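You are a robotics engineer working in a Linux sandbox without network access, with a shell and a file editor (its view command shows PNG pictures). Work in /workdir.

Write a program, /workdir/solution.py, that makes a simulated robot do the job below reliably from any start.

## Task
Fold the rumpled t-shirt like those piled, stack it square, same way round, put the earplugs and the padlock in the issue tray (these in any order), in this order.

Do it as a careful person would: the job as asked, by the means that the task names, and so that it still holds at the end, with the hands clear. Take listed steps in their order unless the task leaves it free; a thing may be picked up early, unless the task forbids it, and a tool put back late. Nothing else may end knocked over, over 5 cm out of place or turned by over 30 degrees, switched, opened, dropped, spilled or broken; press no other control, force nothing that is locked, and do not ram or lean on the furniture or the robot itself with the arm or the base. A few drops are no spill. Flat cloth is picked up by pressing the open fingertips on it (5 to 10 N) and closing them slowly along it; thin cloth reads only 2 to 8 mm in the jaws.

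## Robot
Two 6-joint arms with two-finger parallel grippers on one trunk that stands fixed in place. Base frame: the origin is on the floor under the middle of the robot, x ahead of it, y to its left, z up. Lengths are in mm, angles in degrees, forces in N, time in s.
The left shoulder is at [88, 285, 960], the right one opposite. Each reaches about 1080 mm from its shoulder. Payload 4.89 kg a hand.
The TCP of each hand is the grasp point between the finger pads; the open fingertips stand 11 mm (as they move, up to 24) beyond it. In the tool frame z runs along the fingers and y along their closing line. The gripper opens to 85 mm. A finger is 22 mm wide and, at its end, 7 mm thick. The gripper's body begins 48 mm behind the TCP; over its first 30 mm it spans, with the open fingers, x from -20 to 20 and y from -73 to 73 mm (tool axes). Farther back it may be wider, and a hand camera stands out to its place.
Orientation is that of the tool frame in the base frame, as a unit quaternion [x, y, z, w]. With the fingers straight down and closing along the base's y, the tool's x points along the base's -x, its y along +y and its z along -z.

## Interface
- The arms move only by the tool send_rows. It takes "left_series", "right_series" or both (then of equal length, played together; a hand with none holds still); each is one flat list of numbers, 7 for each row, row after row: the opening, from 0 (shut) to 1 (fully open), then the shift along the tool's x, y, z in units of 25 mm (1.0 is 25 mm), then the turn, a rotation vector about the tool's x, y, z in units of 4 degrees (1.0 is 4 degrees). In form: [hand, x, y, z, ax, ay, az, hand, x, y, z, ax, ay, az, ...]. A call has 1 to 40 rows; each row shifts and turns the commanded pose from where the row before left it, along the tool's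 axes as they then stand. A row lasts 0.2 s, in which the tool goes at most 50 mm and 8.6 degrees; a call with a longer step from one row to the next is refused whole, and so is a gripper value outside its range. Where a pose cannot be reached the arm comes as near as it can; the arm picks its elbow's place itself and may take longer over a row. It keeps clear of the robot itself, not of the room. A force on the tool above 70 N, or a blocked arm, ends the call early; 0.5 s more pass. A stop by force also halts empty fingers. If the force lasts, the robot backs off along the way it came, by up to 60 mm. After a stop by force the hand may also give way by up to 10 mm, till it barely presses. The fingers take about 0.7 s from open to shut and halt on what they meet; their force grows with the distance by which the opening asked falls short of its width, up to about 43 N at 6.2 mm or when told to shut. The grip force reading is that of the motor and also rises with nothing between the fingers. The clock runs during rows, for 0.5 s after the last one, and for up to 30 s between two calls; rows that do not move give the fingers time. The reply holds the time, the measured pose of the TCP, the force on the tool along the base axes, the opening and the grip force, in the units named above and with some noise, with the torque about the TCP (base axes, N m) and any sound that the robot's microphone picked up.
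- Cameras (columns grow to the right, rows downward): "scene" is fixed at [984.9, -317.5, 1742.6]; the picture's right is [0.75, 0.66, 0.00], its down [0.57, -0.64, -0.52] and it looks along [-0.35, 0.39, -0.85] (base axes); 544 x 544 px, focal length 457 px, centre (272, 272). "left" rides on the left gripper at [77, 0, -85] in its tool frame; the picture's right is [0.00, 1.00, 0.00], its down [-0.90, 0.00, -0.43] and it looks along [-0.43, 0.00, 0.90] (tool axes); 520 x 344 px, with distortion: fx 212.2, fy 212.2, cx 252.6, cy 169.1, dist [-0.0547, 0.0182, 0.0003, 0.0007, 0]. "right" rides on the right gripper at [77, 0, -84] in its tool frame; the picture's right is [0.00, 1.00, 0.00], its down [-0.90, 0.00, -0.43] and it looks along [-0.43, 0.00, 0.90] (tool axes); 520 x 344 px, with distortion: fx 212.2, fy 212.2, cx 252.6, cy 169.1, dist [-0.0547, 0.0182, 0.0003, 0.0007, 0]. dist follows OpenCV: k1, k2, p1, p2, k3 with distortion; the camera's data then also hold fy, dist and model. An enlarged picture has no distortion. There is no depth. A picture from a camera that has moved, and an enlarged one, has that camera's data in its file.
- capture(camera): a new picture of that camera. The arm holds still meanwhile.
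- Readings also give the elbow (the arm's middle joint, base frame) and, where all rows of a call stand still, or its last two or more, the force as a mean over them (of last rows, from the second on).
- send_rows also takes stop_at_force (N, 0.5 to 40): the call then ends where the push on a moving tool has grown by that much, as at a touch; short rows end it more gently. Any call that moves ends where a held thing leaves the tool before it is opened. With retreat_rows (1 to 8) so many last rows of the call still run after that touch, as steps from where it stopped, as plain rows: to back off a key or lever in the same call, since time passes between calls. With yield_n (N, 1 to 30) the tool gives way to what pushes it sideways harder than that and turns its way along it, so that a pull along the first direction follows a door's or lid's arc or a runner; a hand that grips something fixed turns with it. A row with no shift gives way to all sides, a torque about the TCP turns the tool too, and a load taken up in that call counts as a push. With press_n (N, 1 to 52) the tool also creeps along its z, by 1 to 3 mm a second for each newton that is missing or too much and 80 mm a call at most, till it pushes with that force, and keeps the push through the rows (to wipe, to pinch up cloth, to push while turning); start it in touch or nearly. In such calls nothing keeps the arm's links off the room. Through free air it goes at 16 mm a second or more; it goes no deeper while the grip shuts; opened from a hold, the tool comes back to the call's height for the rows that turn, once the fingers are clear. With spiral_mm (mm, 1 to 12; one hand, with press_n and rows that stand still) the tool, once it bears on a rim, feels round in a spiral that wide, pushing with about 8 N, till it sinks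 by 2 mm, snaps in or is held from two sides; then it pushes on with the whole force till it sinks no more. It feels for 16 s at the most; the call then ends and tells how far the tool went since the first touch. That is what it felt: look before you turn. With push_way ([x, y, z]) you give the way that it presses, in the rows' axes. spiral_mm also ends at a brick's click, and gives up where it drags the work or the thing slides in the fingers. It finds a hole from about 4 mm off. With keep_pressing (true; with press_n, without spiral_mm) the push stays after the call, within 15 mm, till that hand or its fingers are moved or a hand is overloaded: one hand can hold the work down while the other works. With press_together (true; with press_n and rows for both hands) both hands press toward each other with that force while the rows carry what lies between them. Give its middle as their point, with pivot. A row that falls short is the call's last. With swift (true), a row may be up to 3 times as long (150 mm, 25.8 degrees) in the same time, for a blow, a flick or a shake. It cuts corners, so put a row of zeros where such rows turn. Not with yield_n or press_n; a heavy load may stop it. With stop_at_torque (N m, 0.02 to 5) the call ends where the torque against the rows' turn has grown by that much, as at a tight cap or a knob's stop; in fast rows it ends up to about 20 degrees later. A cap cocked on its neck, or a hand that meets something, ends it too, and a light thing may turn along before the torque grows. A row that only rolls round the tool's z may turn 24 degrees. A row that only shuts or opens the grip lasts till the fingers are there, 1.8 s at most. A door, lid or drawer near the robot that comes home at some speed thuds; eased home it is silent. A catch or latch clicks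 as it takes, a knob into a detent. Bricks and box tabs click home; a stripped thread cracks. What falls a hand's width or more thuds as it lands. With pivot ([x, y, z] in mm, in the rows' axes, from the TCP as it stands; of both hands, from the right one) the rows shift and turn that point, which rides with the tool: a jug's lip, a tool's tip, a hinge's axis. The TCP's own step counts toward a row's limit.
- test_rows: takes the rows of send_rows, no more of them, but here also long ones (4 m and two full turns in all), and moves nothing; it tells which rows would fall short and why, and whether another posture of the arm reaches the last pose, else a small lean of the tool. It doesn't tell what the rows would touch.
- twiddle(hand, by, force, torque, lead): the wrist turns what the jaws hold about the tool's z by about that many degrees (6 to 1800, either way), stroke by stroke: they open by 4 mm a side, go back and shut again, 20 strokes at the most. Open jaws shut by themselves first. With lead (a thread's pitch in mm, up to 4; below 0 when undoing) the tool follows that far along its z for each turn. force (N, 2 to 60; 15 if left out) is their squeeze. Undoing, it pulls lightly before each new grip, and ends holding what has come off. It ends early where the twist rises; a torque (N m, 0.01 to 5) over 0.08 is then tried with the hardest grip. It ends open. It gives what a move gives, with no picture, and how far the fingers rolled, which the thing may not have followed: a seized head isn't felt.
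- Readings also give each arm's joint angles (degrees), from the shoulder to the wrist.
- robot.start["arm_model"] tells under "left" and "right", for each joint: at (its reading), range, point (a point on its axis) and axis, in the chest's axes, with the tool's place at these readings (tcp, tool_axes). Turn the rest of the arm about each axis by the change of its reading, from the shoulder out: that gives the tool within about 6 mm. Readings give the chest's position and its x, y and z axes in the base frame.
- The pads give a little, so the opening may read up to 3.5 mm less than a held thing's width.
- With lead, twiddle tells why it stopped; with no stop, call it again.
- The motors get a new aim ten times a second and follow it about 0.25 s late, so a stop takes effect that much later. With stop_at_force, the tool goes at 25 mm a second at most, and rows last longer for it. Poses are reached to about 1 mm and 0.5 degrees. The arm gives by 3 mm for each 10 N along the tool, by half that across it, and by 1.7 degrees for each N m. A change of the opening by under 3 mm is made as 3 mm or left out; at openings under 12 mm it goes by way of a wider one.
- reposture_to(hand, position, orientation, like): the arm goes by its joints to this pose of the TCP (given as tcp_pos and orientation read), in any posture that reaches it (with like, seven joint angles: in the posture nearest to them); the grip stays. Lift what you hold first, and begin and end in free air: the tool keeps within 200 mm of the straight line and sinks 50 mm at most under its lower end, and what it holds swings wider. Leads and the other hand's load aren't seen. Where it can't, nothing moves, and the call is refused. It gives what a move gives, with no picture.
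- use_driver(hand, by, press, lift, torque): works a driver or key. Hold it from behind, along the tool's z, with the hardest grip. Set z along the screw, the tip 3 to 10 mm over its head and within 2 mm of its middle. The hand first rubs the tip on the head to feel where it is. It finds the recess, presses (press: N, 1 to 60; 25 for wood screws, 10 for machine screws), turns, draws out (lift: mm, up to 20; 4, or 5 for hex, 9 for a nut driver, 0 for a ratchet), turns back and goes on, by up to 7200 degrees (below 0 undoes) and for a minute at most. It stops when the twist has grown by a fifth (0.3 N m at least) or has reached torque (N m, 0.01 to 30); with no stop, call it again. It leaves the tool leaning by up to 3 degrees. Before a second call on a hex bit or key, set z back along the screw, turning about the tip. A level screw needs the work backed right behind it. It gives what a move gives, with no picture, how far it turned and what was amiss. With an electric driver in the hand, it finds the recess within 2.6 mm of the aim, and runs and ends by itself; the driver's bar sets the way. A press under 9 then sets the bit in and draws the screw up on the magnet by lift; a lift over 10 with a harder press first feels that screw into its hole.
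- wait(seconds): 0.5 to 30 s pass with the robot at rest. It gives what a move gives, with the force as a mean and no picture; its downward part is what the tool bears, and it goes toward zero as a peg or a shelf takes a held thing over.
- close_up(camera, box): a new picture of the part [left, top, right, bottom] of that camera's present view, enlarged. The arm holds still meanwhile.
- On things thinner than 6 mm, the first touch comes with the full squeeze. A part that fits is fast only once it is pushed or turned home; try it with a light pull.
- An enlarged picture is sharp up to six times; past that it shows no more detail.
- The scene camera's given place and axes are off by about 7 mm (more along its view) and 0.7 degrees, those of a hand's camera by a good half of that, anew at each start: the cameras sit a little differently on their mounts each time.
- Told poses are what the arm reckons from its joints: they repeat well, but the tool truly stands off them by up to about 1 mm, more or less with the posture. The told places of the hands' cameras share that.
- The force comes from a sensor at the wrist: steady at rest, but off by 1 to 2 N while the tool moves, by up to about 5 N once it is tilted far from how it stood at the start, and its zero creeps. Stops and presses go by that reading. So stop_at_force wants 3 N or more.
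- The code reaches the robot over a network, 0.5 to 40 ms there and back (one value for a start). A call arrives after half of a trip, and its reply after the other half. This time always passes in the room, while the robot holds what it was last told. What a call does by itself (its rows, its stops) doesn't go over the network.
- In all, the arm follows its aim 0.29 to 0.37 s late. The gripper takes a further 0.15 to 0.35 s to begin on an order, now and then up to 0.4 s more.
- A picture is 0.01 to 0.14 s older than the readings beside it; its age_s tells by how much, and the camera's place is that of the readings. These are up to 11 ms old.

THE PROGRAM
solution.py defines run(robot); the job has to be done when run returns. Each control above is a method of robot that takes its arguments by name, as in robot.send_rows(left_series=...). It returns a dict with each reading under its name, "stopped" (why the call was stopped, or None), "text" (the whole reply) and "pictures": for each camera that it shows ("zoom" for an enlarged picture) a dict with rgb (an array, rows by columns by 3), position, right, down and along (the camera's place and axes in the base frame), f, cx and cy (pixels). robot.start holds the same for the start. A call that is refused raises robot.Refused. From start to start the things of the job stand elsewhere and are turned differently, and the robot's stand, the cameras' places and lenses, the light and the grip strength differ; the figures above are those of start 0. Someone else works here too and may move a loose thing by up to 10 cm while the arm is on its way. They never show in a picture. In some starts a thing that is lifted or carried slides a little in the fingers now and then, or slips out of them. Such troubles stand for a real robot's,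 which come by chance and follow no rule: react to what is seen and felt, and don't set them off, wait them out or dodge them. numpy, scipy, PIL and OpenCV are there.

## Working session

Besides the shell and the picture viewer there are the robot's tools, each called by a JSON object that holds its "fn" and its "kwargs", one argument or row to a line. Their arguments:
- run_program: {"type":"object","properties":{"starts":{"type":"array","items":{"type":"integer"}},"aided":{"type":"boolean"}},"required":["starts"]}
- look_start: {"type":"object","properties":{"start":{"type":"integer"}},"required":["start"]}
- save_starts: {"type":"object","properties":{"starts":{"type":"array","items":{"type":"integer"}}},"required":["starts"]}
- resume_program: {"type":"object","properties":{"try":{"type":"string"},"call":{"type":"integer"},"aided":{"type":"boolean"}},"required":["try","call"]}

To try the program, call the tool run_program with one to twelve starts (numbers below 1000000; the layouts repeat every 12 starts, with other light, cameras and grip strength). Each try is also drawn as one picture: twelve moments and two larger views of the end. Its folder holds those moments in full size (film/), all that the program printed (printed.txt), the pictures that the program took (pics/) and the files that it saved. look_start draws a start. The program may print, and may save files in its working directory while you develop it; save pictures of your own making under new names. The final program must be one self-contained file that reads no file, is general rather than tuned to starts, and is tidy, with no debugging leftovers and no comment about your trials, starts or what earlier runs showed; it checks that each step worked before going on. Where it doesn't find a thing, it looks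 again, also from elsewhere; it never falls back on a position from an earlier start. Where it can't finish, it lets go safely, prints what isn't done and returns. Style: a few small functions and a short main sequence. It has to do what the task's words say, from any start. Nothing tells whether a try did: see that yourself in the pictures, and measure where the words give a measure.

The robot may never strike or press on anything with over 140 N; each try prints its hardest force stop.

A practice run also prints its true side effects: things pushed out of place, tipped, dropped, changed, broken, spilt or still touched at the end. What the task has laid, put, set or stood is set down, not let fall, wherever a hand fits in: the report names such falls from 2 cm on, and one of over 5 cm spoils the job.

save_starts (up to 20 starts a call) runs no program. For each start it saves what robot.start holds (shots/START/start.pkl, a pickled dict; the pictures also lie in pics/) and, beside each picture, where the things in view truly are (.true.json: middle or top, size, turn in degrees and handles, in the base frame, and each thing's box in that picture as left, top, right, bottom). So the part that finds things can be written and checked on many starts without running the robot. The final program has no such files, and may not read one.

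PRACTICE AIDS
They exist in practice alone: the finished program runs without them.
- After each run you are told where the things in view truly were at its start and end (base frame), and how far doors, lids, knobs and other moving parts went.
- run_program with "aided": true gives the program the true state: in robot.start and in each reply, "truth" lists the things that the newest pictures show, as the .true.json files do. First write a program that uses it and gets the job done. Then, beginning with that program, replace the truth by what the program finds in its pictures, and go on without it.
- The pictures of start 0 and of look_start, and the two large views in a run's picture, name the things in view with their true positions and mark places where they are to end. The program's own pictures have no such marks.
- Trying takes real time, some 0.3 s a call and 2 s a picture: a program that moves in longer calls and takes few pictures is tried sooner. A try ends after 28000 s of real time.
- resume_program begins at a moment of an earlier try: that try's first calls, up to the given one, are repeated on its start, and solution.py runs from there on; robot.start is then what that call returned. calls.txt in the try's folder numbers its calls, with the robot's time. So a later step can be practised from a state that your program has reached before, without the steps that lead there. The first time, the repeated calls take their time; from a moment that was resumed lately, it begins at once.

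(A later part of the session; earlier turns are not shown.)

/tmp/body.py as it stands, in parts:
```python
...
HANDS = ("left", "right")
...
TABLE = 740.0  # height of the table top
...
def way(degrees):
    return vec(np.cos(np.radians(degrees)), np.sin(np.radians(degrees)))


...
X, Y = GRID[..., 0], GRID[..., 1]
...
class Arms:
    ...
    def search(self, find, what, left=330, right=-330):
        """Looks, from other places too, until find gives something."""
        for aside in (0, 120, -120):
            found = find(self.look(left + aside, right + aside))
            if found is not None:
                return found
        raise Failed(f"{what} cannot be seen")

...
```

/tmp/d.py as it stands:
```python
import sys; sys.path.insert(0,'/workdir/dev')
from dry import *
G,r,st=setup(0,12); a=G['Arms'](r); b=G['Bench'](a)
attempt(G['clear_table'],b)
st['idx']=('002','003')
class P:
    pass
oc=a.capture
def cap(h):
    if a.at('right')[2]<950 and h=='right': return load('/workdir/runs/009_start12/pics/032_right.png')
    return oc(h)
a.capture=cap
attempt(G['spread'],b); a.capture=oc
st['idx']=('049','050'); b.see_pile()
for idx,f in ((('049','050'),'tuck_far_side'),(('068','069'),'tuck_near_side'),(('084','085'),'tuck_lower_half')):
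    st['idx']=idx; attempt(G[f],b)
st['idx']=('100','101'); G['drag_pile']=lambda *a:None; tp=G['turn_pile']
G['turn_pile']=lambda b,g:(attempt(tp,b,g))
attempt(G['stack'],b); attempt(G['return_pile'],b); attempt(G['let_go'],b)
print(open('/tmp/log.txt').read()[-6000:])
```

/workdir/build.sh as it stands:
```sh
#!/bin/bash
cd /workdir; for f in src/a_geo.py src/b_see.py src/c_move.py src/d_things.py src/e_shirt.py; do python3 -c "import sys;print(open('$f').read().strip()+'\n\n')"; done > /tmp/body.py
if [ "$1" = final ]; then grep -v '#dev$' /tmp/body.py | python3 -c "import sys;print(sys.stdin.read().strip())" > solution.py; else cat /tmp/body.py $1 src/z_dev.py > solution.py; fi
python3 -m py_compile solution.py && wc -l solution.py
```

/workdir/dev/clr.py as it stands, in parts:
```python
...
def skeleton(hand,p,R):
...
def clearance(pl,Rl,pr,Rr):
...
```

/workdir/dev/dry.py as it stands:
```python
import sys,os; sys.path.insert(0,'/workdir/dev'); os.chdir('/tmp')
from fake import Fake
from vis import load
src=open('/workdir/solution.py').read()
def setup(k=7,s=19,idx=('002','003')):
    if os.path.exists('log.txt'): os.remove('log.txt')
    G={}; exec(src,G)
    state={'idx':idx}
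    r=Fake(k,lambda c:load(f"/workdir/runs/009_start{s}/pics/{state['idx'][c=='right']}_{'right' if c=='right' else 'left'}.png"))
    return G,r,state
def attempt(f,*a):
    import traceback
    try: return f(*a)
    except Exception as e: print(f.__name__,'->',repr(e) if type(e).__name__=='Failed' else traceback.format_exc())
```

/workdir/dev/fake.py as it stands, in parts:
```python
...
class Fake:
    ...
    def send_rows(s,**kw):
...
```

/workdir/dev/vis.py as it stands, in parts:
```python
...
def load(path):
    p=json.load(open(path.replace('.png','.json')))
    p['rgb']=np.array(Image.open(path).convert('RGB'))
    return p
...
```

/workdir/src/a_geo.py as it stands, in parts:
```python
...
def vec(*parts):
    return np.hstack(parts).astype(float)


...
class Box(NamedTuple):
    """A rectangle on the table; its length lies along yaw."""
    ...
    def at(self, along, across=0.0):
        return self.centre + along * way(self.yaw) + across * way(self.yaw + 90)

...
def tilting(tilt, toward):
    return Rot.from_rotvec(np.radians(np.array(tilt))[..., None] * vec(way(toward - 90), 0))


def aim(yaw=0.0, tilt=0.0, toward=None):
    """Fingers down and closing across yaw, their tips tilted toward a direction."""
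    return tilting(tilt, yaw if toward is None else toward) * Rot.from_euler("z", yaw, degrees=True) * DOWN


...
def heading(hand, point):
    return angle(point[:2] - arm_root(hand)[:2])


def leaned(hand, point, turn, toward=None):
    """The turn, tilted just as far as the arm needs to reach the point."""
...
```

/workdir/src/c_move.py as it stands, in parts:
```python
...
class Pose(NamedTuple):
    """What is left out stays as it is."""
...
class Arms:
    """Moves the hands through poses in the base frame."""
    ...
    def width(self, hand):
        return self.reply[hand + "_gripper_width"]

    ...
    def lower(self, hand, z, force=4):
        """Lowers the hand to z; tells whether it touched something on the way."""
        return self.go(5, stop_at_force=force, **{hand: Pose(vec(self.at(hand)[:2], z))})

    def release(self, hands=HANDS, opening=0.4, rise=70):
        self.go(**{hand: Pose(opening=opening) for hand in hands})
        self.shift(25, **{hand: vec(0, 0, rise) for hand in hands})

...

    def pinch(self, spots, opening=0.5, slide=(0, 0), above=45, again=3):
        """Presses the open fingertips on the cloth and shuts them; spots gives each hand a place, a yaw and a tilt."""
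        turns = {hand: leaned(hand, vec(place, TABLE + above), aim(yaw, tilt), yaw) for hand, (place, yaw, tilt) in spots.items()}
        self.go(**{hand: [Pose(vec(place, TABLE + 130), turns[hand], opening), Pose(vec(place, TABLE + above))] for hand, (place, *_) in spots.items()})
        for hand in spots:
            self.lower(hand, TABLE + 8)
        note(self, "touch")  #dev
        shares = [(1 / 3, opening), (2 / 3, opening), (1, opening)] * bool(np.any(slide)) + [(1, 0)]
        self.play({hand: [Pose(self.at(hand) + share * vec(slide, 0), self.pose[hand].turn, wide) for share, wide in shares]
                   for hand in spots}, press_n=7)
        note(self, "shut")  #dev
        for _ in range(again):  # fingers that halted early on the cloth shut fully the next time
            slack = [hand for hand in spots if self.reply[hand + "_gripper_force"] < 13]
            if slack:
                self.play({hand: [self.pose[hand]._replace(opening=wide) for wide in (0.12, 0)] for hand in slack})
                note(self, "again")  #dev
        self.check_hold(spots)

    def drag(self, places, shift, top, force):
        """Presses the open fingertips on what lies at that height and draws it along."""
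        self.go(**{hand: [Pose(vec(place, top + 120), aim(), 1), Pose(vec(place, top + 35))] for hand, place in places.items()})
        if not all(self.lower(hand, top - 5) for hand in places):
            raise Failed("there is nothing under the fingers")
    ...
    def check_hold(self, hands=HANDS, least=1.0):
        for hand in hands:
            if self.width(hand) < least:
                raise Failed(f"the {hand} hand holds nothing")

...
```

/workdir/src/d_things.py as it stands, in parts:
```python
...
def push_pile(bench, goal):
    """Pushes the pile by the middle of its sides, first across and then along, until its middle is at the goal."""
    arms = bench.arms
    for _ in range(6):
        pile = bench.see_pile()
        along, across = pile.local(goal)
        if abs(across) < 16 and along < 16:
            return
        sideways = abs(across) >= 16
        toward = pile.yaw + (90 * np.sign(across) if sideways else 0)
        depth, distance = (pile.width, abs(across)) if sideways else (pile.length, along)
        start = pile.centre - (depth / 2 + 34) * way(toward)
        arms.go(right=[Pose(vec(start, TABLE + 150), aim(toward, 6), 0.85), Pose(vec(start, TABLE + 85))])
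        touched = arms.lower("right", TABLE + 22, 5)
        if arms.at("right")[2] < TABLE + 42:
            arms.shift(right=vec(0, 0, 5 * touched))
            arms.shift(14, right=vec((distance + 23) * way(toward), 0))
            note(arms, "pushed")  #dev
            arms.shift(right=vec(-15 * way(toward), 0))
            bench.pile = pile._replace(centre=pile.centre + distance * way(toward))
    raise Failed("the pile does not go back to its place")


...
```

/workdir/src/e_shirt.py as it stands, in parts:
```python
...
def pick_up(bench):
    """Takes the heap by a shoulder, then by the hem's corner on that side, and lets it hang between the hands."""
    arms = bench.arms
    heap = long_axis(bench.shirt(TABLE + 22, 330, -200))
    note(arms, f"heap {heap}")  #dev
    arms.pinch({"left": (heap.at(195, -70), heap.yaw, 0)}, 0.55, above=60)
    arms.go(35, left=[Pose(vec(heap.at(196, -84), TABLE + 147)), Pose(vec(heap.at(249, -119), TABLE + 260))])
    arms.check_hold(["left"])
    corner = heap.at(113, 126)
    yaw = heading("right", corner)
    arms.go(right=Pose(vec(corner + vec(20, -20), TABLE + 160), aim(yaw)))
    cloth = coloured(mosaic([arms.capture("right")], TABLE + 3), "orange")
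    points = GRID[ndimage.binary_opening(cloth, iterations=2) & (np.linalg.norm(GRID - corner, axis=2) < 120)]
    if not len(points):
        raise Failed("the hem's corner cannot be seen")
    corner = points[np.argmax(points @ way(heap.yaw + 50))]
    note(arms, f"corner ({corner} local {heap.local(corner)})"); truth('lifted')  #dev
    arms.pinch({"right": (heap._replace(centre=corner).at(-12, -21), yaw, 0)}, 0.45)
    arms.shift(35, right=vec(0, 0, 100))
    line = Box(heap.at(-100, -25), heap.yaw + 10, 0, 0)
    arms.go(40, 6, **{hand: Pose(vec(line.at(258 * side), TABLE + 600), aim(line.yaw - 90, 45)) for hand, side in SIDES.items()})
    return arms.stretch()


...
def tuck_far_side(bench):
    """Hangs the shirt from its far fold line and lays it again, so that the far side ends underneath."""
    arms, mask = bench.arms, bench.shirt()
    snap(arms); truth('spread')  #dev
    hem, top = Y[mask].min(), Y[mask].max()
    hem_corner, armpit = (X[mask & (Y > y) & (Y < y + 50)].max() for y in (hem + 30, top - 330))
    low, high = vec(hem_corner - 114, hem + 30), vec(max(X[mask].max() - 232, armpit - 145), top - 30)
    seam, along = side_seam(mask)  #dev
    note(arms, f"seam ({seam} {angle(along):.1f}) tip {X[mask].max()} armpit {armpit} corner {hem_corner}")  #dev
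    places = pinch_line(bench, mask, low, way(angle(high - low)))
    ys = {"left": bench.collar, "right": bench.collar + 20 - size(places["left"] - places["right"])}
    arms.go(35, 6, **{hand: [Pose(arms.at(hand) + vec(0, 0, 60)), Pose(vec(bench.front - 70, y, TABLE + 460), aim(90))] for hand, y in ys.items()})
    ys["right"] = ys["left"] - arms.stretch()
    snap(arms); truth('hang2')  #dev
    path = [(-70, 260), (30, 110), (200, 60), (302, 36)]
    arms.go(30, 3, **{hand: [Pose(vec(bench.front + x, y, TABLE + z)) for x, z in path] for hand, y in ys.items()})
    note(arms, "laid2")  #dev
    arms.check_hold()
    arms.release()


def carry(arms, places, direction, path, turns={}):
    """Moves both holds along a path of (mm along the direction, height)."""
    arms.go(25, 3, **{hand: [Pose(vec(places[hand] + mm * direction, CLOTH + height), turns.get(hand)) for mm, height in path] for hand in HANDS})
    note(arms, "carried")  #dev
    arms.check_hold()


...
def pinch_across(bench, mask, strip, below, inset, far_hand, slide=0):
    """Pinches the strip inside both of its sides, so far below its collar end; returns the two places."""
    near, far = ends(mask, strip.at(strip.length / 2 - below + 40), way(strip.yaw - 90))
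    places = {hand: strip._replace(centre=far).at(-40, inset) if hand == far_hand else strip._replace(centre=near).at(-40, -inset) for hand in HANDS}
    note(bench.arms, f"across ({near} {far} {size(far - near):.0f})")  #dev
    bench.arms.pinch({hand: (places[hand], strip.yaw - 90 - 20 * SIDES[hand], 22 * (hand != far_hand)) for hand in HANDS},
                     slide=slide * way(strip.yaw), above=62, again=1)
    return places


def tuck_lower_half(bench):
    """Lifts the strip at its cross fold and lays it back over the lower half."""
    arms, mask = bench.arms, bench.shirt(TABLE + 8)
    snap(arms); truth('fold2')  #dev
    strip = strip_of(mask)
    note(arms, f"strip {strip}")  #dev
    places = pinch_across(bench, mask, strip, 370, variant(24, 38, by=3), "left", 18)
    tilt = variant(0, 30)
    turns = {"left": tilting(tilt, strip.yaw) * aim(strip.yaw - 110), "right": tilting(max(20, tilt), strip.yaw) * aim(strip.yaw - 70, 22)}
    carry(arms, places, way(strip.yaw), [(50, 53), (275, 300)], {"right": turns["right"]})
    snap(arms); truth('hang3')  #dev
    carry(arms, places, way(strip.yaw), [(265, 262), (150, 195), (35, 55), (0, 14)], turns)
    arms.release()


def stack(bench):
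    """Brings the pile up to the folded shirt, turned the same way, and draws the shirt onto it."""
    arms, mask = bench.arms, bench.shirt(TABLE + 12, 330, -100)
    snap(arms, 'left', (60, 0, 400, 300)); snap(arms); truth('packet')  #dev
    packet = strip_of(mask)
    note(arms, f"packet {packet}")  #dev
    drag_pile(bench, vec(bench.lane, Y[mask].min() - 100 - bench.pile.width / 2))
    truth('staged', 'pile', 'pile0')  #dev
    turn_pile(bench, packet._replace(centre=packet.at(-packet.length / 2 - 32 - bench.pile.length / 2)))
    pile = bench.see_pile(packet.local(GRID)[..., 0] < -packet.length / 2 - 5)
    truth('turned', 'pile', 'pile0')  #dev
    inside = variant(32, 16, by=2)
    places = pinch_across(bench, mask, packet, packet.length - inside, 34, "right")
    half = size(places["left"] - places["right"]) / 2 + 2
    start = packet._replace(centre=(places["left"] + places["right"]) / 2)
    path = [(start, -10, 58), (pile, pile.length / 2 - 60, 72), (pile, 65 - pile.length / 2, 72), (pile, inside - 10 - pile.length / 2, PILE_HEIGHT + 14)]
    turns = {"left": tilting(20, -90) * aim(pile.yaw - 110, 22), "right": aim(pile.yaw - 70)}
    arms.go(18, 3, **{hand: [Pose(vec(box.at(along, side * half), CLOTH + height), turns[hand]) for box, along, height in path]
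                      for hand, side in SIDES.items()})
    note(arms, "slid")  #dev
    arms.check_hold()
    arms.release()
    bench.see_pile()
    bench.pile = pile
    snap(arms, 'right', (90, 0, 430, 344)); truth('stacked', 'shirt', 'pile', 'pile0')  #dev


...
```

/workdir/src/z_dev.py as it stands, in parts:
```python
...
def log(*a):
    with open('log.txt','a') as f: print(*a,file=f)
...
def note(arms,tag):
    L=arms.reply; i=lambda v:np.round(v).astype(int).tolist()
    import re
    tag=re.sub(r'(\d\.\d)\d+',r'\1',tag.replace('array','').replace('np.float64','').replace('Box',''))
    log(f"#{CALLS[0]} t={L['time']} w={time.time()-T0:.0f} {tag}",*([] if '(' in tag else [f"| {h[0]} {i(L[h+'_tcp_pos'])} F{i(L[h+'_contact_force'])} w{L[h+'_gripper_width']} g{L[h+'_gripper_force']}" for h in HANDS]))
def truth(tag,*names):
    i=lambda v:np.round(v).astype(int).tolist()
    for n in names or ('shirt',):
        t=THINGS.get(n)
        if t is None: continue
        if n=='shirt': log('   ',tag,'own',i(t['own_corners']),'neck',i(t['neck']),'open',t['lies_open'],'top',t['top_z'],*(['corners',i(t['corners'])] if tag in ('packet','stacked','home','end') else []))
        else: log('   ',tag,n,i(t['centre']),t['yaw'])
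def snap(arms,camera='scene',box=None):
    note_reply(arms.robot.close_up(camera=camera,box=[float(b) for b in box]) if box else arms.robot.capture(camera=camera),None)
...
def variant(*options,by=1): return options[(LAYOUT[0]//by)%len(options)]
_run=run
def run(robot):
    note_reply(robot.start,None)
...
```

```bash
cd /workdir; cat > /tmp/c2.py <<'E'
import sys,re,glob; sys.path.insert(0,'/workdir/dev'); from clr import *
exec(open('/workdir/src/a_geo.py').read())
T=lambda a,b:tilting(np.array(float(a)),b)
def cl(l,tl,r,tr): 
    c=clearance(l,leaned('left',l,tl),r,leaned('right',r,tr)); return f'{c[0]:4.0f} {c[1]:10}'
tilt=lambda R:np.degrees(np.arccos(-R.apply([0,0,1])[2]))
for s in range(60,72):
    L=open(f'/workdir/runs/020_start{s}/log.txt').read(); m=re.search(r'heap \(centre=\(\[\s*([-\d.]+),\s*([-\d.]+)\]\), yaw=([\d.]+)',L); heap=Box(vec(float(m[1]),float(m[2])),float(m[3]),0,0)
    t0=leaned('left',vec(heap.at(195,-70),800),aim(heap.yaw),heap.yaw); l=vec(heap.at(249,-119),1000); c=heap.at(113,126); yaw=heading('right',c)
    rs=[(vec(c+vec(20,-20),900),aim(yaw)),(vec(c+vec(20,-20),767),aim(yaw)),(vec(c+vec(70,-70),1000),aim(yaw))]
    print(s,f'tilt {tilt(t0):.0f}',*[cl(l,t0,*r) for r in rs],'|',*[cl(l,aim(heap.yaw),*r) for r in rs],f'{tilt(leaned("left",l,aim(heap.yaw))):.0f}')
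E
python3 /tmp/c2.py; for s in $(seq 60 71); do grep -A7 "corner (" runs/020_start$s/log.txt | grep "corner\|shut\|again\|taut" | sed 's/.*| r/r/' | tr '\n' ' ' | cut -c1-330; echo; done
```

```text
60 tilt 0  131 w2/hand     168 w2/hand     146 w2/hand    |  131 w2/hand     168 w2/hand     146 w2/hand    15
61 tilt 0   69 w2/hand      80 w2/hand     113 w2/body    |   69 w2/hand      80 w2/hand     113 w2/body    29
62 tilt 19  -35 w2/hand      -4 w2/hand      16 w2/hand    |   32 w2/hand      53 w2/hand      83 w2/body    28
63 tilt 0   74 w2/hand     130 w2/hand     104 w2/hand    |   74 w2/hand     130 w2/hand     104 w2/hand    6
64 tilt 0  112 w2/hand     176 body/hand   143 w2/w2      |  112 w2/hand     176 body/hand   143 w2/w2      0
65 tilt 0  104 w2/hand     162 w2/hand     134 w2/hand    |  104 w2/hand     162 w2/hand     134 w2/hand    0
66 tilt 0  110 w2/hand     145 w2/hand     132 w2/hand    |  110 w2/hand     145 w2/hand     132 w2/hand    16
67 tilt 0  105 w2/hand     167 w2/hand     147 w2/hand    |  105 w2/hand     167 w2/hand     147 w2/hand    0
68 tilt 0   87 w2/hand     164 w2/hand     110 w2/w2      |   87 w2/hand     164 w2/hand     110 w2/w2      0
69 tilt 33  -49 w2/hand       5 w2/hand     -35 w2/body    |   80 w2/hand     127 w2/hand      81 w2/body    37
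70 tilt 0  157 upper/hand  200 upper/hand  169 w2/hand    |  157 upper/hand  200 upper/hand  169 w2/hand    9
71 tilt 0  122 w2/hand     178 body/hand   157 w2/w2      |  122 w2/hand     178 body/hand   157 w2/w2      0
#98 t=123.0 w=344 corner ([732. 262.] local [101. 129.]) r [753, 252, 768] F[-1, 0, 6] w1.3 g35.2     end own [[931, 357, 741], [773, 235, 742], [872, 326, 744], [925, 357, 778]] neck [872, 275, 776] open 0.11 top 848.0 corners [[755, 418, 752], [698, 300, 760], [834, 194, 743], [931, 357, 741]] 

#71 t=84.9 w=234 corner ([760. 146.] local [108. 125.]) r [779, 132, 767] F[0, 0, 7] w2.3 g15.5 r [876, -356, 1338] F[-3, 5, 1] w2.3 g15.7 


#80 t=101.7 w=317 corner ([666. 252.] local [112. 130.]) r [684, 237, 767] F[2, -1, 7] w3.1 g8.0 r [684, 237, 768] F[1, -1, 0] w2.3 g12.4 r [684, 237, 768] F[1, -1, 0] w2.3 g5.5 r [684, 237, 767] F[1, 0, 2] w2.9 g4.6 r [781, -257, 1336] F[2, 9, 0] w3.6 g6.6 

#71 t=87.2 w=317 corner ([640. 100.] local [109. 127.]) r [662, 91, 767] F[1, -2, 6] w3.2 g4.5 r [662, 91, 767] F[1, 0, 3] w2.4 g7.9 r [662, 91, 767] F[1, 0, 2] w2.8 g4.8 r [662, 91, 767] F[1, -1, 2] w2.4 g8.8 r [874, -364, 1334] F[-1, 5, -1] w2.8 g9.6 

#92 t=118.1 w=340 corner ([594. 322.] local [116. 129.]) r [616, 311, 767] F[2, -1, 7] w2.7 g10.0 r [616, 311, 768] F[0, -1, 1] w2.3 g14.8 r [814, -155, 1335] F[-1, 3, 0] w3.0 g19.3 

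#80 t=97.6 w=299 corner ([728. 248.] local [107. 127.]) r [748, 236, 768] F[0, 1, 6] w2.3 g7.7 r [748, 235, 768] F[-1, 1, 2] w2.3 g6.3 r [748, 235, 768] F[-1, 0, 2] w2.0 g29.8 r [890, -244, 1336] F[-1, 5, 0] w2.0 g30.0 

#68 t=81.4 w=266 corner ([654. 248.] local [108. 125.]) r [676, 240, 767] F[0, -2, 7] w2.3 g11.0 r [676, 240, 767] F[0, 0, 3] w2.9 g6.2 r [676, 240, 767] F[0, 0, 2] w2.3 g11.0 r [676, 240, 767] F[0, 0, 2] w2.0 g32.0 r [895, -206, 1335] F[-2, 4, -2] w2.3 g31.7 

#80 t=100.9 w=301 corner ([602. 208.] local [111. 124.]) r [622, 198, 766] F[1, 0, 6] w2.3 g9.9 r [623, 197, 767] F[0, 0, 0] w2.0 g31.2 r [796, -272, 1337] F[-3, 2, -2] w2.0 g30.9 


#74 t=95.9 w=311 corner ([728. 332.] local [120. 114.]) r [753, 324, 769] F[-1, -3, 7] w2.2 g10.1 r [752, 324, 770] F[0, -1, -2] w2.2 g5.0 r [753, 324, 769] F[0, 0, -1] w2.2 g3.7 r [752, 324, 770] F[0, 0, -1] w2.2 g4.1 r [939, -144, 1331] F[-3, 5, -2] w3.3 g6.0 

#92 t=115.2 w=349 corner ([624. 100.] local [110. 132.]) r [647, 93, 766] F[1, -1, 8] w3.0 g6.0 r [647, 93, 768] F[0, 0, 0] w2.2 g5.7 r [647, 93, 767] F[0, 0, 1] w2.2 g5.5 r [647, 93, 768] F[0, -1, 0] w2.2 g5.4 r [895, -350, 1334] F[-2, 6, -1] w3.7 g9.5 
```

```bash
cd /workdir; cp solution.py /tmp/sol_keep.py; cat > solution.py <<'E'
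import time
def run(robot):
    print('begin',time.time()%10000)
    r=robot.send_rows(left_series=[0,0,0,-.5,0,0,0]*10)
    print('moved',time.time()%10000,r['time'])
E
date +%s | awk '{print $1%10000}'; sed -n 76,80p runs/020_start63/calls.txt; sed -n 62,66p runs/020_start64/calls.txt; grep -n "shut" runs/020_start6[34]/log.txt | head -20 | cut -c1-80
```

```text
7164
76 96.1 s send_rows
77 98.6 s send_rows
78 101.7 s send_rows
79 101.8 s capture
80 103.9 s send_rows
62 70.3 s send_rows
63 70.3 s capture
64 70.3 s capture
65 74.0 s send_rows
66 76.6 s send_rows
runs/020_start63/log.txt:21:#77 t=96.1 w=206 shut | l [877, 293, 767] F[-2, 0, 8
runs/020_start63/log.txt:25:#83 t=111.6 w=463 shut | l [935, 340, 997] F[-1, 0, 
runs/020_start63/log.txt:41:#110 t=183.8 w=1263 shut | l [777, 318, 766] F[-1, -
runs/020_start63/log.txt:52:#126 t=228.0 w=1624 shut | l [640, 389, 766] F[-1, 0
runs/020_start63/log.txt:64:#142 t=273.9 w=2017 shut | l [841, 80, 768] F[0, -2,
runs/020_start63/log.txt:89:#201 t=375.9 w=2398 shut | l [637, 82, 768] F[-2, 1,
runs/020_start64/log.txt:18:#68 t=82.3 w=235 shut | l [832, 198, 766] F[-1, 1, 6
runs/020_start64/log.txt:22:#74 t=96.9 w=456 shut | l [875, 255, 997] F[0, 0, -1
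runs/020_start64/log.txt:38:#101 t=168.5 w=1203 shut | l [765, 298, 766] F[-1, 0
runs/020_start64/log.txt:48:#116 t=204.8 w=1467 shut | l [619, 405, 766] F[0, -1
runs/020_start64/log.txt:58:#130 t=236.7 w=1731 shut | l [840, 101, 768] F[0, -2
runs/020_start64/log.txt:79:#175 t=315.9 w=2036 shut | l [608, 105, 772] F[0, 1,
```

{"fn": "resume_program", "kwargs": {
  "try": "020_start63",
  "call": 77
}}

```text
start 63: the program ran to its end; ended at 101 s after 1 calls; force stops 0; side effects: shirt pile was pushed out of place; work shirt is still touched; picture: runs/021_start63/film.png
truly, at the start (base frame, mm): rumpled orange t-shirt middle [771.0, 103.0, 759.0], its own corners (two of the hem, then the upper outer ends) [[691.0, 241.0, 743.0], [764.0, 43.0, 755.0], [743.0, 168.0, 741.0], [776.0, 335.0, 741.0]], the middle of its top edge [819.0, 184.0, 742.0], 26% lying open; earplugs middle [630.0, -181.0, 751.0], turned -77.0 degrees; issue tray top [852.0, 445.0, 744.0], turned -107.0 degrees; padlock middle [636.0, -393.0, 750.0], turned -179.0 degrees; issue tray middle [852.0, 445.0, 757.0], turned -107.0 degrees
truly, at the end (base frame, mm): rumpled orange t-shirt middle [850.0, 194.0, 842.0], its own corners (two of the hem, then the upper outer ends) [[655.0, 265.0, 742.0], [822.0, 134.0, 764.0], [743.0, 219.0, 741.0], [946.0, 379.0, 984.0]], the middle of its top edge [875.0, 367.0, 899.0], 25% lying open; earplugs middle [612.0, -408.0, 751.0], turned -90.0 degrees; issue tray top [852.0, 568.0, 744.0], turned -90.0 degrees; padlock middle [612.0, -519.0, 750.0], turned -180.0 degrees; issue tray middle [852.0, 568.0, 757.0], turned -90.0 degrees
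begin 7471.864874601364
moved 7492.097426652908 101.1
```

{"fn": "resume_program", "kwargs": {
  "try": "020_start64",
  "call": 68
}}

```text
start 64: the program ran to its end; ended at 87 s after 1 calls; force stops 0; side effects: work shirt is still touched; picture: runs/022_start64/film.png
truly, at the start (base frame, mm): rumpled orange t-shirt middle [777.0, -17.0, 759.0], its own corners (two of the hem, then the upper outer ends) [[667.0, 100.0, 743.0], [784.0, -77.0, 755.0], [735.0, 40.0, 741.0], [729.0, 210.0, 741.0]], the middle of its top edge [805.0, 73.0, 742.0], 26% lying open; earplugs middle [643.0, -306.0, 751.0], turned -99.0 degrees; issue tray top [751.0, 359.0, 744.0], turned -60.0 degrees; padlock middle [640.0, -533.0, 750.0], turned -169.0 degrees; issue tray middle [751.0, 359.0, 757.0], turned -60.0 degrees
truly, at the end (base frame, mm): rumpled orange t-shirt middle [834.0, 93.0, 845.0], its own corners (two of the hem, then the upper outer ends) [[621.0, 105.0, 742.0], [819.0, 29.0, 763.0], [718.0, 85.0, 741.0], [867.0, 293.0, 1002.0]], the middle of its top edge [805.0, 252.0, 906.0], 26% lying open; earplugs middle [605.0, -415.0, 751.0], turned -90.0 degrees; issue tray top [750.0, 565.0, 744.0], turned -90.0 degrees; padlock middle [606.0, -527.0, 750.0], turned 180.0 degrees
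begin 7872.443396806717
moved 7894.288644552231 87.2
```

```bash
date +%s | awk '{print $1%10000}'; ls /workdir/runs | tail -4
```

```text
7992
020_start70
020_start71
021_start63
022_start64
```

```bash
cd /workdir; cat > /tmp/c3.py <<'E'
import sys,re,glob; sys.path.insert(0,'/workdir/dev'); from clr import *
exec(open('/workdir/src/a_geo.py').read())
T=lambda a,b:tilting(np.array(float(a)),b)
def cl(l,tl,r,tr): 
    A,B=leaned('left',l,tl),leaned('right',r,tr)
    c=clearance(l,A,r,B); e=max(skeleton('left',l,A)[1],skeleton('right',r,B)[1]); return f'{c[0]:4.0f}{"E" if e>808 else " "}'
for cx in (730,790,845):
  for g in (105,83):
    for rt in (22,35):
      for extra in (0,20):
        print('half',cx,g,rt,extra,*[cl(vec(cx+g,y,z),aim(-20),vec(cx-g,y,z),T(extra,90)*aim(20,rt)) for y,z in ((70,870),(70,770),(130,830),(240,930),(345,880),(345,980),(180,930),(90,810),(20,782))])
for cx in (730,790,845):
  for g in (108,):
    for rt in (22,35):
      for extra in (0,20):
        print('slide',cx,g,rt,extra,*[cl(vec(cx-g,y,z),T(extra,-90)*aim(-20,rt),vec(cx+g,y,z),aim(20)) for y,z in ((80,870),(80,775),(30,870),(30,775),(-30,840),(-130,840),(-230,840),(-330,820),(-380,820),(-410,820),(-410,890))])
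for cx in (730,790,845):
    print('turn',cx,*[cl(vec(cx-g,y,z),T(22,-90)*aim(0),vec(cx+g,y,z),aim(0)) for g,z in ((155,773),(190,890)) for y in (-170,-220,-260,-290)])
E
python3 /tmp/c3.py
```

```text
half 730 105 22 0   77    77    71    62    59    63    66    75    82 
half 730 105 22 20  113   113   106    94    85    85   100   111   119 
half 730 105 35 0  117   117   111    68    72    36    82   115   121 
half 730 105 35 20  125   125   125   125   115    79   125   125   125 
half 730 83 22 0   42    42    35    24    19    34    29    40    49 
half 730 83 22 20   82    82    81    66    54    54    74    82    82 
half 730 83 35 0   86    86    79    70    65    65    75    83    89 
half 730 83 35 20   93    93    93    93    93    93    93    93    93 
half 790 105 22 0   61    71    70    62    68    51    66    73    61 
half 790 105 22 20   99   108   104    93    85    85    99   109   101 
half 790 105 35 0  100   111    93    50    48    25    67   104    98 
half 790 105 35 20  118   124   125   109    94    60   125   125   115 
half 790 83 22 0   40    40    33    24    50    65    28    38    43 
half 790 83 22 20   82    82    80    66    55    55    73    82    80 
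half 790 83 35 0   84    84    78    70    65    64    74    82    86 
half 790 83 35 20   93    93    93    93    93    93    93    93    91 
half 845 105 22 0   24    32    35    31    51    60    25    31    28 
half 845 105 22 20   67    74    75    67    80    73    65    73    65 
half 845 105 35 0   57    66    73    72    29    34    64    67    57 
half 845 105 35 20   82    94   101    97    74    79    92    96    77 
half 845 83 22 0   11    16    15    11    86    78     6    16    17 
half 845 83 22 20   64    69    66    56    78    79    56    68    66 
half 845 83 35 0   47    56    58    56    70    54    49    56    50 
half 845 83 35 20   73    78    83    87    93    83    81    80    69 
slide 730 108 22 0   78    83    87    93    86    76    68    65    72    91    73 
slide 730 108 22 20  117   121   123   128   121   110    99    90    87    86    86 
slide 730 108 35 0  112   118   124   131   125   113    96    89    87    86    62 
slide 730 108 35 20  117   120   127   130   130   130   130   126   121   114    90 
slide 790 108 22 0   53    55    54    58    61    75    68    65    75    90    58 
slide 790 108 22 20   78    83    91    97   100   108    98    91    88   103    90 
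slide 790 108 35 0   77    81    85    90    98    86    68    65    67    91    51 
slide 790 108 35 20   90    95   105   109   118   130   130   117   106    99    68 
slide 845 108 22 0   29    29    33    34    29    36    50    51    65    89E   74 
slide 845 108 22 20   48    48    51    54    65    75    83    91    97   123   114 
slide 845 108 35 0   39    39    51    54    58    74    62    30    77    72E   54E
slide 845 108 35 20   56    56    62    64    78   101   114    78    71    98E   86 
turn 730  111   106   102   100    94    67    56    46 
turn 790   97   102   102   100   117    99    79    65 
turn 845   56    56    56    56    77    77    78    80 
```

```bash
cd /workdir; cat dev/nums.py; cat > dev/stagepics.py <<'E'
import sys,glob,os,re; sys.path.insert(0,'/workdir/dev')
from vis import *
def stage_pics(d,name,nth=0):
    fs=sorted(glob.glob(d+'/pics/*.png'),key=lambda f:int(os.path.basename(f).split('_')[0]))
    prs=[(f,g) for f,g in zip(fs,fs[1:]) if f.endswith('left.png') and g.endswith('right.png') and not os.path.basename(f).startswith('000')]
    L=open(d+'/log.txt').read().split('\n')
    hits=[i for i,l in enumerate(L) if l.strip().startswith(name+' own')]
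    if len(hits)<=nth: return None
    n=next((int(l[1:].split()[0]) for l in L[hits[nth]:] if l.startswith('#')),9999)
    k=sum(1 for l in open(d+'/calls.txt') if l.split()[0].isdigit() and int(l.split()[0])<n and ('capture' in l or 'close_up' in l))
    taken=[f for f in fs if not os.path.basename(f).startswith('000')][:k]
    ps=[load(f) for f in [p for p in prs if p[1] in taken][-1]]
    for p in ps:
        for key in ('position','right','down','along'): p[key]=np.array(p[key])
    return ps
E
python3 dev/st.py 020 spread,fold1 6 1.7 61,63,64,65,66,67,68,70,71 540,1160,-340,480
```

```text
import sys,glob,re,numpy as np,os
def nums(s): return [float(v) for v in re.findall(r'-?\d+\.?\d*',s)]
for d in sorted(glob.glob(f'/workdir/runs/{sys.argv[1]}_*'),key=lambda p:int(re.findall(r'\d+',p)[-1])):
    L=open(d+'/log.txt').read().split('\n'); g=lambda k:next((nums(l.split(k,1)[1]) for l in L if k in l),None)
    def across(p,c,yaw): return (np.array(p[:2])-c[:2])@[np.sin(np.radians(yaw)),-np.cos(np.radians(yaw))]
    o=os.path.basename(d)[9:]
    if g('length ('): o+=f" len {g('length (')[0]:.0f}"
    s,t=g(' seam ('),g('spread own')
    if s: o+=f" | seam yaw {s[2]} neck {across(t[12:],np.array(s),s[2]):.0f} H2 {across(t[3:],np.array(s),s[2]):.0f} line {g(' line (')[4]:.0f}"
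    s,t=g('far fold ('),g('fold1 own')
    if s: o+=f" | fold1 yaw {s[2]} neck {across(t[12:],np.array(s),s[2]):.0f} H2 {across(t[3:],np.array(s),s[2]):.0f}"
    s,t=g(' strip ('),g('fold2 own')
    if s: o+=f" | strip {s[3]:.0f}x{s[4]:.0f} top y {s[1]+s[3]/2:.0f} neck {across(t[12:],np.array(s),s[2]):.0f} z {t[-1]:.0f}"
    s,t=g(' packet ('),g('packet own')
    if s: o+=f" | packet {s[3]:.0f}x{s[4]:.0f} neck {across(t[12:],np.array(s),s[2]):.0f} z {t[16]:.0f} hem y {t[1]-s[1]+s[3]/2:.0f},{t[4]-s[1]+s[3]/2:.0f}"
    print(o)
```

View /workdir/pics/t.png

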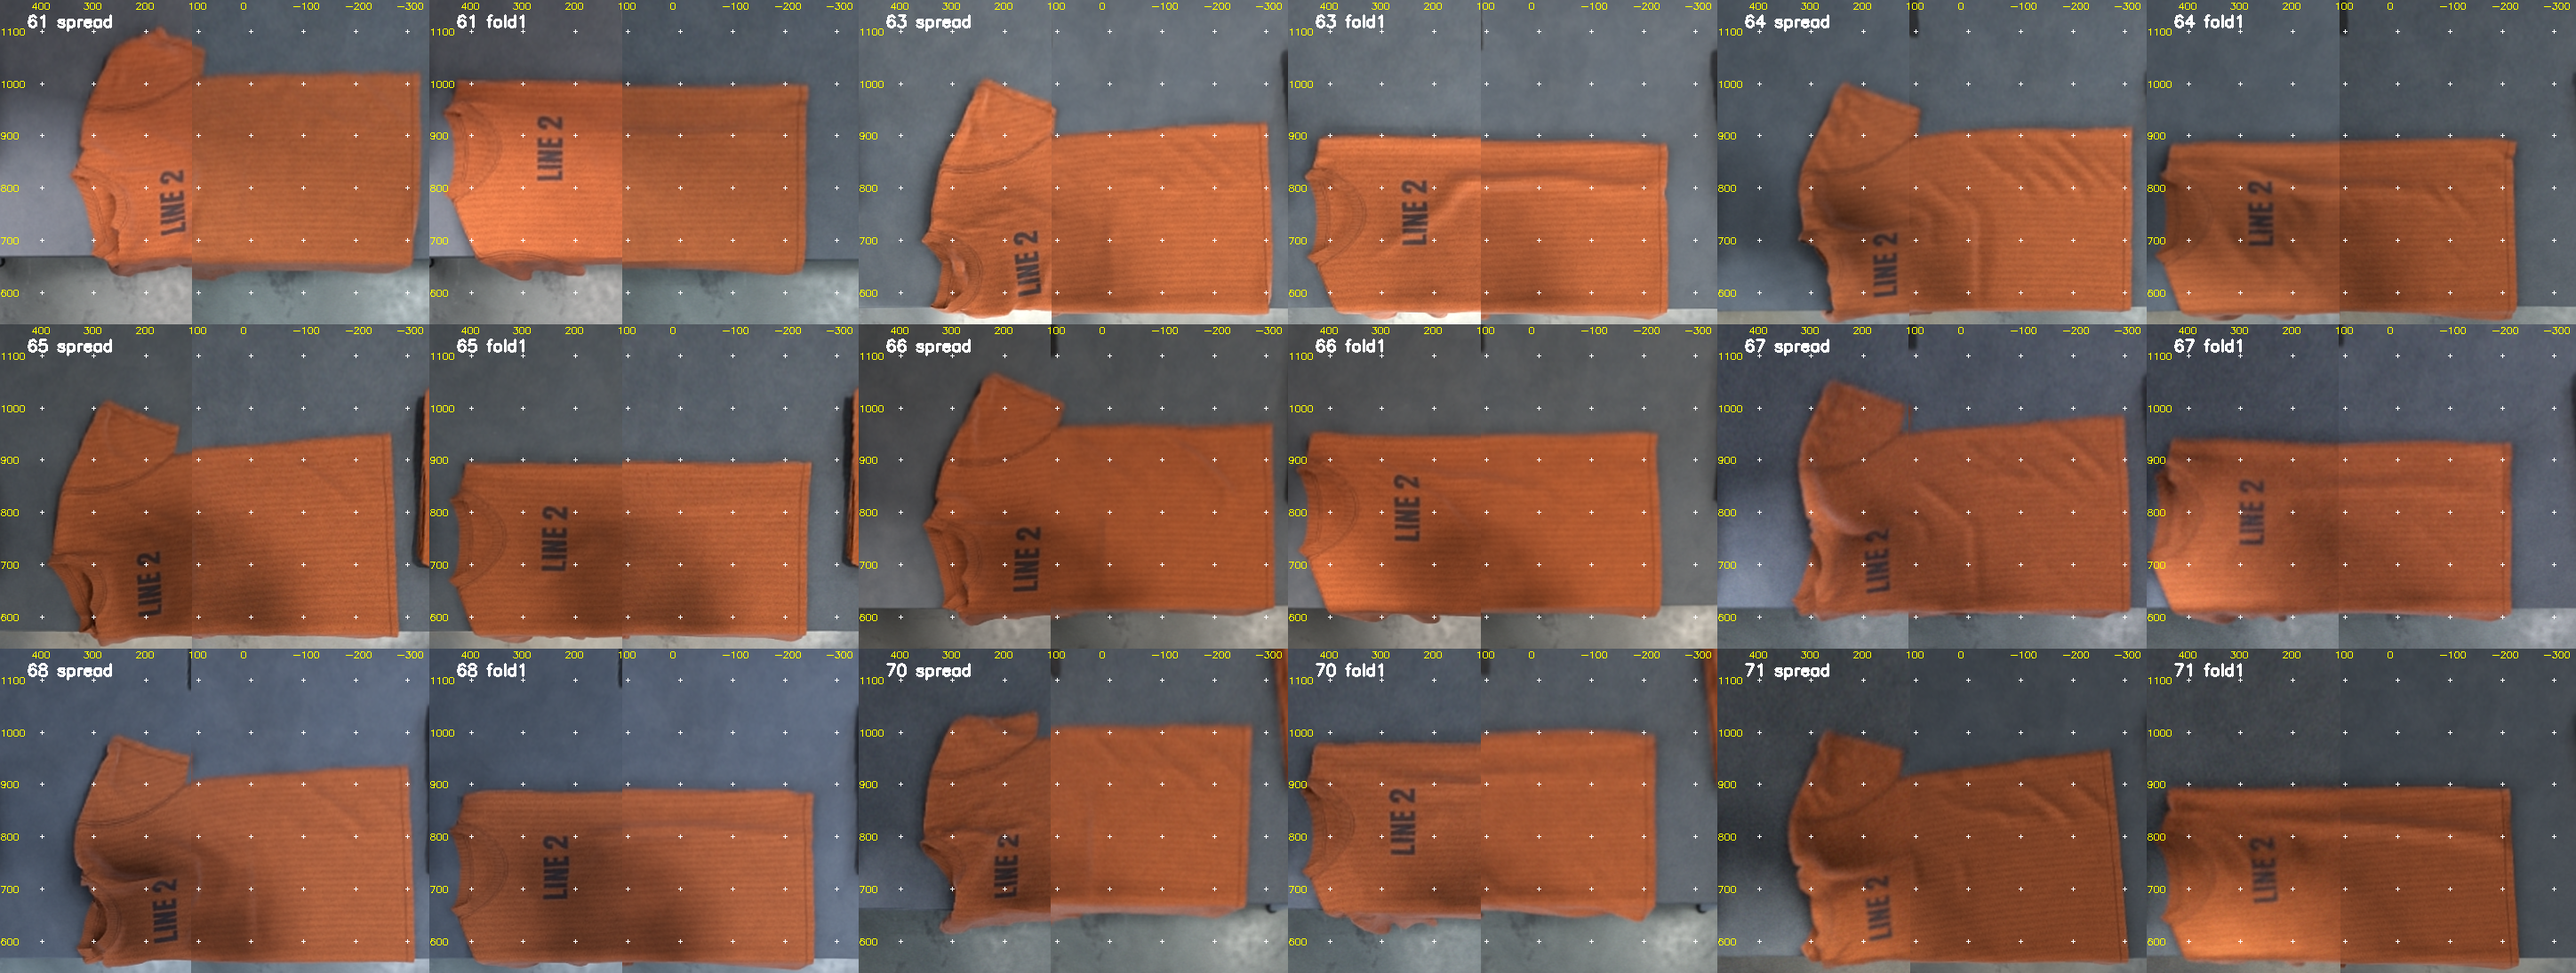

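```bash
cd /workdir; python3 - <<'E'
def sub(p,*pairs):
    s=open(p).read()
    for a,b in zip(pairs[::2],pairs[1::2]):
        assert s.count(a)==1,(p,a,s.count(a)); s=s.replace(a,b)
    open(p,'w').write(s)
open('dev/ed.py','w').write('''def sub(p,*pairs):
    p='/workdir/src/'+p; s=open(p).read()
    for a,b in zip(pairs[::2],pairs[1::2]):
        assert s.count(a)==1,(p,a,s.count(a)); s=s.replace(a,b)
    open(p,'w').write(s)
''')
sub('src/e_shirt.py',
"Pose(vec(heap.at(249, -119), TABLE + 260))])","Pose(vec(heap.at(249, -119), TABLE + 260), aim(heap.yaw))])",
"vec(max(X[mask].max() - 232, armpit - 145), top - 30)","vec(max(X[mask].max() - 236, armpit - 149) - (hem_corner - armpit) / 2, top - 30)",
"22 * (hand != far_hand)","30 * (hand != far_hand)",
'''    places = pinch_across(bench, mask, strip, 370, variant(24, 38, by=3), "left", 18)
    tilt = variant(0, 30)
    turns = {"left": tilting(tilt, strip.yaw) * aim(strip.yaw - 110), "right": tilting(max(20, tilt), strip.yaw) * aim(strip.yaw - 70, 22)}
    carry(arms, places, way(strip.yaw), [(50, 53), (275, 300)], {"right": turns["right"]})
    snap(arms); truth('hang3')  #dev
    carry(arms, places, way(strip.yaw), [(265, 262), (150, 195), (35, 55), (0, 14)], turns)
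''','''    places = pinch_across(bench, mask, strip, 370, variant(38, 60, by=3), "left", 18)
    height = variant(120, 165, 210)
    turns = {"right": tilting(20, strip.yaw) * aim(strip.yaw - 70, 30)}
    carry(arms, places, way(strip.yaw), [(50, 53), (height, height), (280, height)], turns)
    snap(arms); truth('hang3')  #dev
    carry(arms, places, way(strip.yaw), [(0.6 * height, height), (10, 45), (-40, 18)])
''',
"    inside = variant(32, 16, by=2)\n","    inside = 18\n",
"aim(pile.yaw - 110, 22)","aim(pile.yaw - 110, 30)","PILE_HEIGHT + 14)]","PILE_HEIGHT + 18)]")
sub('src/d_things.py',
'''        depth, distance = (pile.width, abs(across)) if sideways else (pile.length, along)
        start = pile.centre - (depth / 2 + 34) * way(toward)
''','''        seen, depth, distance = (pile.width, bench.pile_home.width, abs(across)) if sideways else (pile.length, bench.pile_home.length, along)
        start = pile.centre - (seen / 2 + 34) * way(toward)
''',"vec((distance + 23) * way(toward), 0))","vec((distance + 23 + (seen - depth) / 2) * way(toward), 0))")
sub('src/c_move.py',
'''        for hand in spots:
            self.lower(hand, TABLE + 8)
''','''        for hand in spots:
            self.lower(hand, TABLE + 8)
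''')
s=open('src/z_dev.py').read()
clr=open('dev/clr.py').read().split('\n',2)[2]
s=s.replace("_run=run\n",clr+'''_play=Arms.play
def play(self,paths,**o):
    n=max(map(len,paths.values())); P={h:paths.get(h) or [self.pose[h]]*n for h in HANDS}
    c=min((clearance(l.point,l.turn,r.point,r.turn)+(tuple(np.round(l.point)),tuple(np.round(r.point))) for l,r in list(zip(P['left'],P['right']))[::-2]))
    if c[0]<35: log(f'  CLOSE {c[0]:.0f} {c[1]}',np.array(c[2]),np.array(c[3]))
    return _play(self,paths,**o)
Arms.play=play
_run=run
''')
open('src/z_dev.py','w').write(s)
E
./build.sh; python3 /tmp/d.py 2>&1 | grep -v "pushed\|pile (\|own" | tail -40 | cut -c1-200
```

```text
865 solution.py
clear_table -> Failed('the right hand holds nothing')
return_pile -> Failed('the pile does not go back to its place')
665, -253, 767] F[0, 0, 0] w3 g20
#56 t=50.6 w=3 FAILED move_item: the right hand holds nothing | l [690, 330, 1255] F[0, 0, 0] w85.0 g20 | r [665, -253, 767] F[0, 0, 0] w3 g20
#63 t=60.9 w=3 heap (centre=([859., 155.]), yaw=88.3, length=0, width=0)
#65 t=66.7 w=3 touch | l [935, 348, 748] F[0, 0, 0] w46.75000000000001 g20 | r [690, -200, 1255] F[0, 0, 0] w85.0 g20
#66 t=67.4 w=3 shut | l [935, 348, 748] F[0, 0, 0] w3 g20 | r [690, -200, 1255] F[0, 0, 0] w85.0 g20
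#68 t=72.6 w=3 corner ([736. 270.] local [111. 127.])
#70 t=76.2 w=3 touch | l [985, 401, 1000] F[0, 0, 0] w3 g20 | r [757, 257, 748] F[0, 0, 0] w38.25 g20
#71 t=76.9 w=3 shut | l [985, 401, 1000] F[0, 0, 0] w3 g20 | r [757, 257, 748] F[0, 0, 0] w3 g20
#74 t=85.8 w=3 taut | l [838, 353, 1340] F[0, 0, 0] w3 g20 | r [925, -244, 1340] F[0, 0, 0] w3 g20
#77 t=95.6 w=3 laid | l [557, 535, 725] F[0, 0, 0] w3 g20 | r [557, -39, 725] F[0, 0, 0] w3 g20
#86 t=102.6 w=4 seam ([963. -13.] 94.0) tip 1042.0 armpit 956.0 corner 970.0
#86 t=102.6 w=4 line ([799. 381.] [ 858. -179.] 563)
#89 t=110.1 w=4 touch | l [801, 357, 748] F[0, 0, 0] w42.5 g20 | r [855, -155, 748] F[0, 0, 0] w42.5 g20
#90 t=110.8 w=4 shut | l [801, 357, 748] F[0, 0, 0] w3 g20 | r [855, -155, 748] F[0, 0, 0] w3 g20
#92 t=118.4 w=4 taut | l [552, 459, 1200] F[0, 0, 0] w3 g20 | r [552, -124, 1200] F[0, 0, 0] w3 g20
#94 t=124.1 w=4 laid2 | l [924, 415, 776] F[0, 0, 0] w3 g20 | r [924, -168, 776] F[0, 0, 0] w3 g20
#100 t=129.0 w=4 far fold ([945.  91.] 90.0)
#100 t=129.0 w=4 line ([662. 395.] [ 662. -246.] 641)
#103 t=136.3 w=4 touch | l [662, 371, 748] F[0, 0, 0] w42.5 g20 | r [662, -222, 748] F[0, 0, 0] w42.5 g20
#104 t=137.6 w=4 shut | l [680, 371, 748] F[0, 0, 0] w3 g20 | r [680, -222, 748] F[0, 0, 0] w3 g20
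#105 t=141.1 w=4 carried | l [864, 371, 962] F[0, 0, 0] w3 g20 | r [864, -222, 962] F[0, 0, 0] w3 g20
#106 t=143.8 w=4 taut | l [864, 415, 962] F[0, 0, 0] w3 g20 | r [864, -266, 962] F[0, 0, 0] w3 g20
#107 t=147.3 w=4 carried | l [668, 415, 775] F[0, 0, 0] w3 g20 | r [668, -266, 775] F[0, 0, 0] w3 g20
#113 t=152.0 w=4 strip (centre=([807.,  75.]), yaw=89.3, length=(643.7), width=(266.0))
#113 t=152.0 w=4 across ([674.  68.] [941.  65.] 267)
#116 t=160.7 w=4 touch | l [902, 26, 748] F[0, 0, 0] w42.5 g20 | r [711, 28, 748] F[0, 0, 0] w42.5 g20
#117 t=162.0 w=4 shut | l [903, 44, 748] F[0, 0, 0] w3 g20 | r [712, 46, 748] F[0, 0, 0] w3 g20
#118 t=165.9 w=4 carried | l [906, 306, 886] F[0, 0, 0] w3 g20 | r [715, 308, 886] F[0, 0, 0] w3 g20
#120 t=170.0 w=4 carried | l [902, -14, 784] F[0, 0, 0] w3 g20 | r [711, -12, 784] F[0, 0, 0] w3 g20
#127 t=174.9 w=5 packet (centre=([811., 210.]), yaw=92.3, length=(374.1), width=(280.0))
#131 t=184.5 w=5 squeezed | l [924, -209, 773] F[0, 0, 0] w25.5 g20 | r [979, -525, 773] F[0, 0, 0] w25.5 g20
#132 t=191.8 w=5 turned | l [668, -224, 773] F[0, 0, 0] w25.5 g20 | r [989, -210, 773] F[0, 0, 0] w25.5 g20
#136 t=196.8 w=5 across ([671.  75.] [957.  87.] 286)
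#139 t=205.3 w=5 touch | l [707, 36, 748] F[0, 0, 0] w42.5 g20 | r [925, 45, 748] F[0, 0, 0] w42.5 g20
#140 t=206.0 w=5 shut | l [707, 36, 748] F[0, 0, 0] w3 g20 | r [925, 45, 748] F[0, 0, 0] w3 g20
  CLOSE 29 body/cam [836. -64. 829.] [ 994. -131.  829.]
#142 t=219.8 w=5 slid | l [810, -285, 823] F[0, 0, 0] w3 g20 | r [840, -505, 823] F[0, 0, 0] w3 g20
```

```bash
cd /workdir; python3 - <<'E'
import glob,re,collections
c=collections.Counter()
for f in sorted(glob.glob('runs/01[4-8]*/log.txt')+glob.glob('runs/020*/log.txt')):
    L=open(f).read().split('\n')
    for i,l in enumerate(L):
        if re.search(r' (taut|carried|slid|laid2?) \|',l):
            for w in re.findall(r' w(\d+\.\d) g',l):
                if float(w)<8: c[w]+=1
        if re.search(r' (shut|again) \|',l):
            ws=[float(w) for w in re.findall(r' w(\d+\.\d) g',l)]
            if min(ws)<1.9: print(f[5:16],l[:170], '\n      ->',L[i+1][:130])
print(sorted(c.items()))
E
```

```text
018_start57 #89 t=105.0 w=224 shut | l [1021, 296, 771] F[0, 0, 2] w0.0 g35.3 | r [690, -199, 1256] F[0, 0, 0] w85.2 g0.1 
      -> #89 t=105.0 w=224 FAILED spread: the left hand holds nothing | l [1021, 296, 771] F[0, 0, 2] w0.0 g35.3 | r [690, -199, 1256] F[0,
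020_start60 #101 t=128.6 w=430 shut | l [984, 402, 996] F[0, -3, -2] w4.4 g35.0 | r [753, 252, 768] F[-1, 0, 6] w1.3 g35.2 
      ->   stopped: stopped in row 22 (right hand): the held thing left the tool; the commanded pose is now the measured one
[('0.0', 3), ('1.9', 10), ('2.0', 10), ('2.1', 6), ('2.2', 4), ('2.3', 19), ('2.4', 20), ('2.5', 3), ('2.6', 2), ('2.7', 7), ('2.8', 17), ('2.9', 11), ('3.0', 3), ('3.1', 18), ('3.2', 18), ('3.3', 24), ('3.4', 12), ('3.5', 34), ('3.6', 77), ('3.7', 19), ('3.8', 6), ('3.9', 18), ('4.0', 32), ('4.1', 7), ('4.2', 2), ('4.3', 6), ('4.4', 15), ('4.5', 15), ('4.6', 1), ('4.7', 2), ('4.8', 9), ('4.9', 2), ('5.0', 5), ('5.1', 3), ('5.2', 16), ('5.3', 2), ('5.6', 5), ('5.7', 2), ('5.8', 4), ('5.9', 1), ('6.0', 3), ('6.1', 3), ('6.4', 2), ('6.5', 1), ('6.6', 1), ('6.7', 4), ('6.8', 4), ('7.0', 2), ('7.2', 1), ('7.7', 1)]
```

```bash
cd /workdir; python3 - <<'E'
import sys; sys.path.insert(0,'dev'); from ed import sub
sub('c_move.py',"above=45, again=3):","above=45, again=3, tries=2):",
'''                note(self, "again")  #dev
        self.check_hold(spots)
''','''                note(self, "again")  #dev
        thin = {hand: (self.at(hand)[:2], *spot[1:]) for hand, spot in spots.items() if self.width(hand) < 1.7}
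        if thin and tries:  # a single layer would slip out
            self.release(thin, opening + 0.15, 20)
            self.pinch(thin, opening + 0.15, above=above, again=again, tries=tries - 1)
        self.check_hold(spots)
''')
E
./build.sh; python3 /tmp/d.py 2>&1 | grep -v "pushed\|pile (\|own" | head -4 | cut -c1-200
```

```text
869 solution.py
clear_table -> Failed('the right hand holds nothing')
return_pile -> Failed('the pile does not go back to its place')
665, -253, 767] F[0, 0, 0] w3 g20
#56 t=50.6 w=3 FAILED move_item: the right hand holds nothing | l [690, 330, 1255] F[0, 0, 0] w85.0 g20 | r [665, -253, 767] F[0, 0, 0] w3 g20
```

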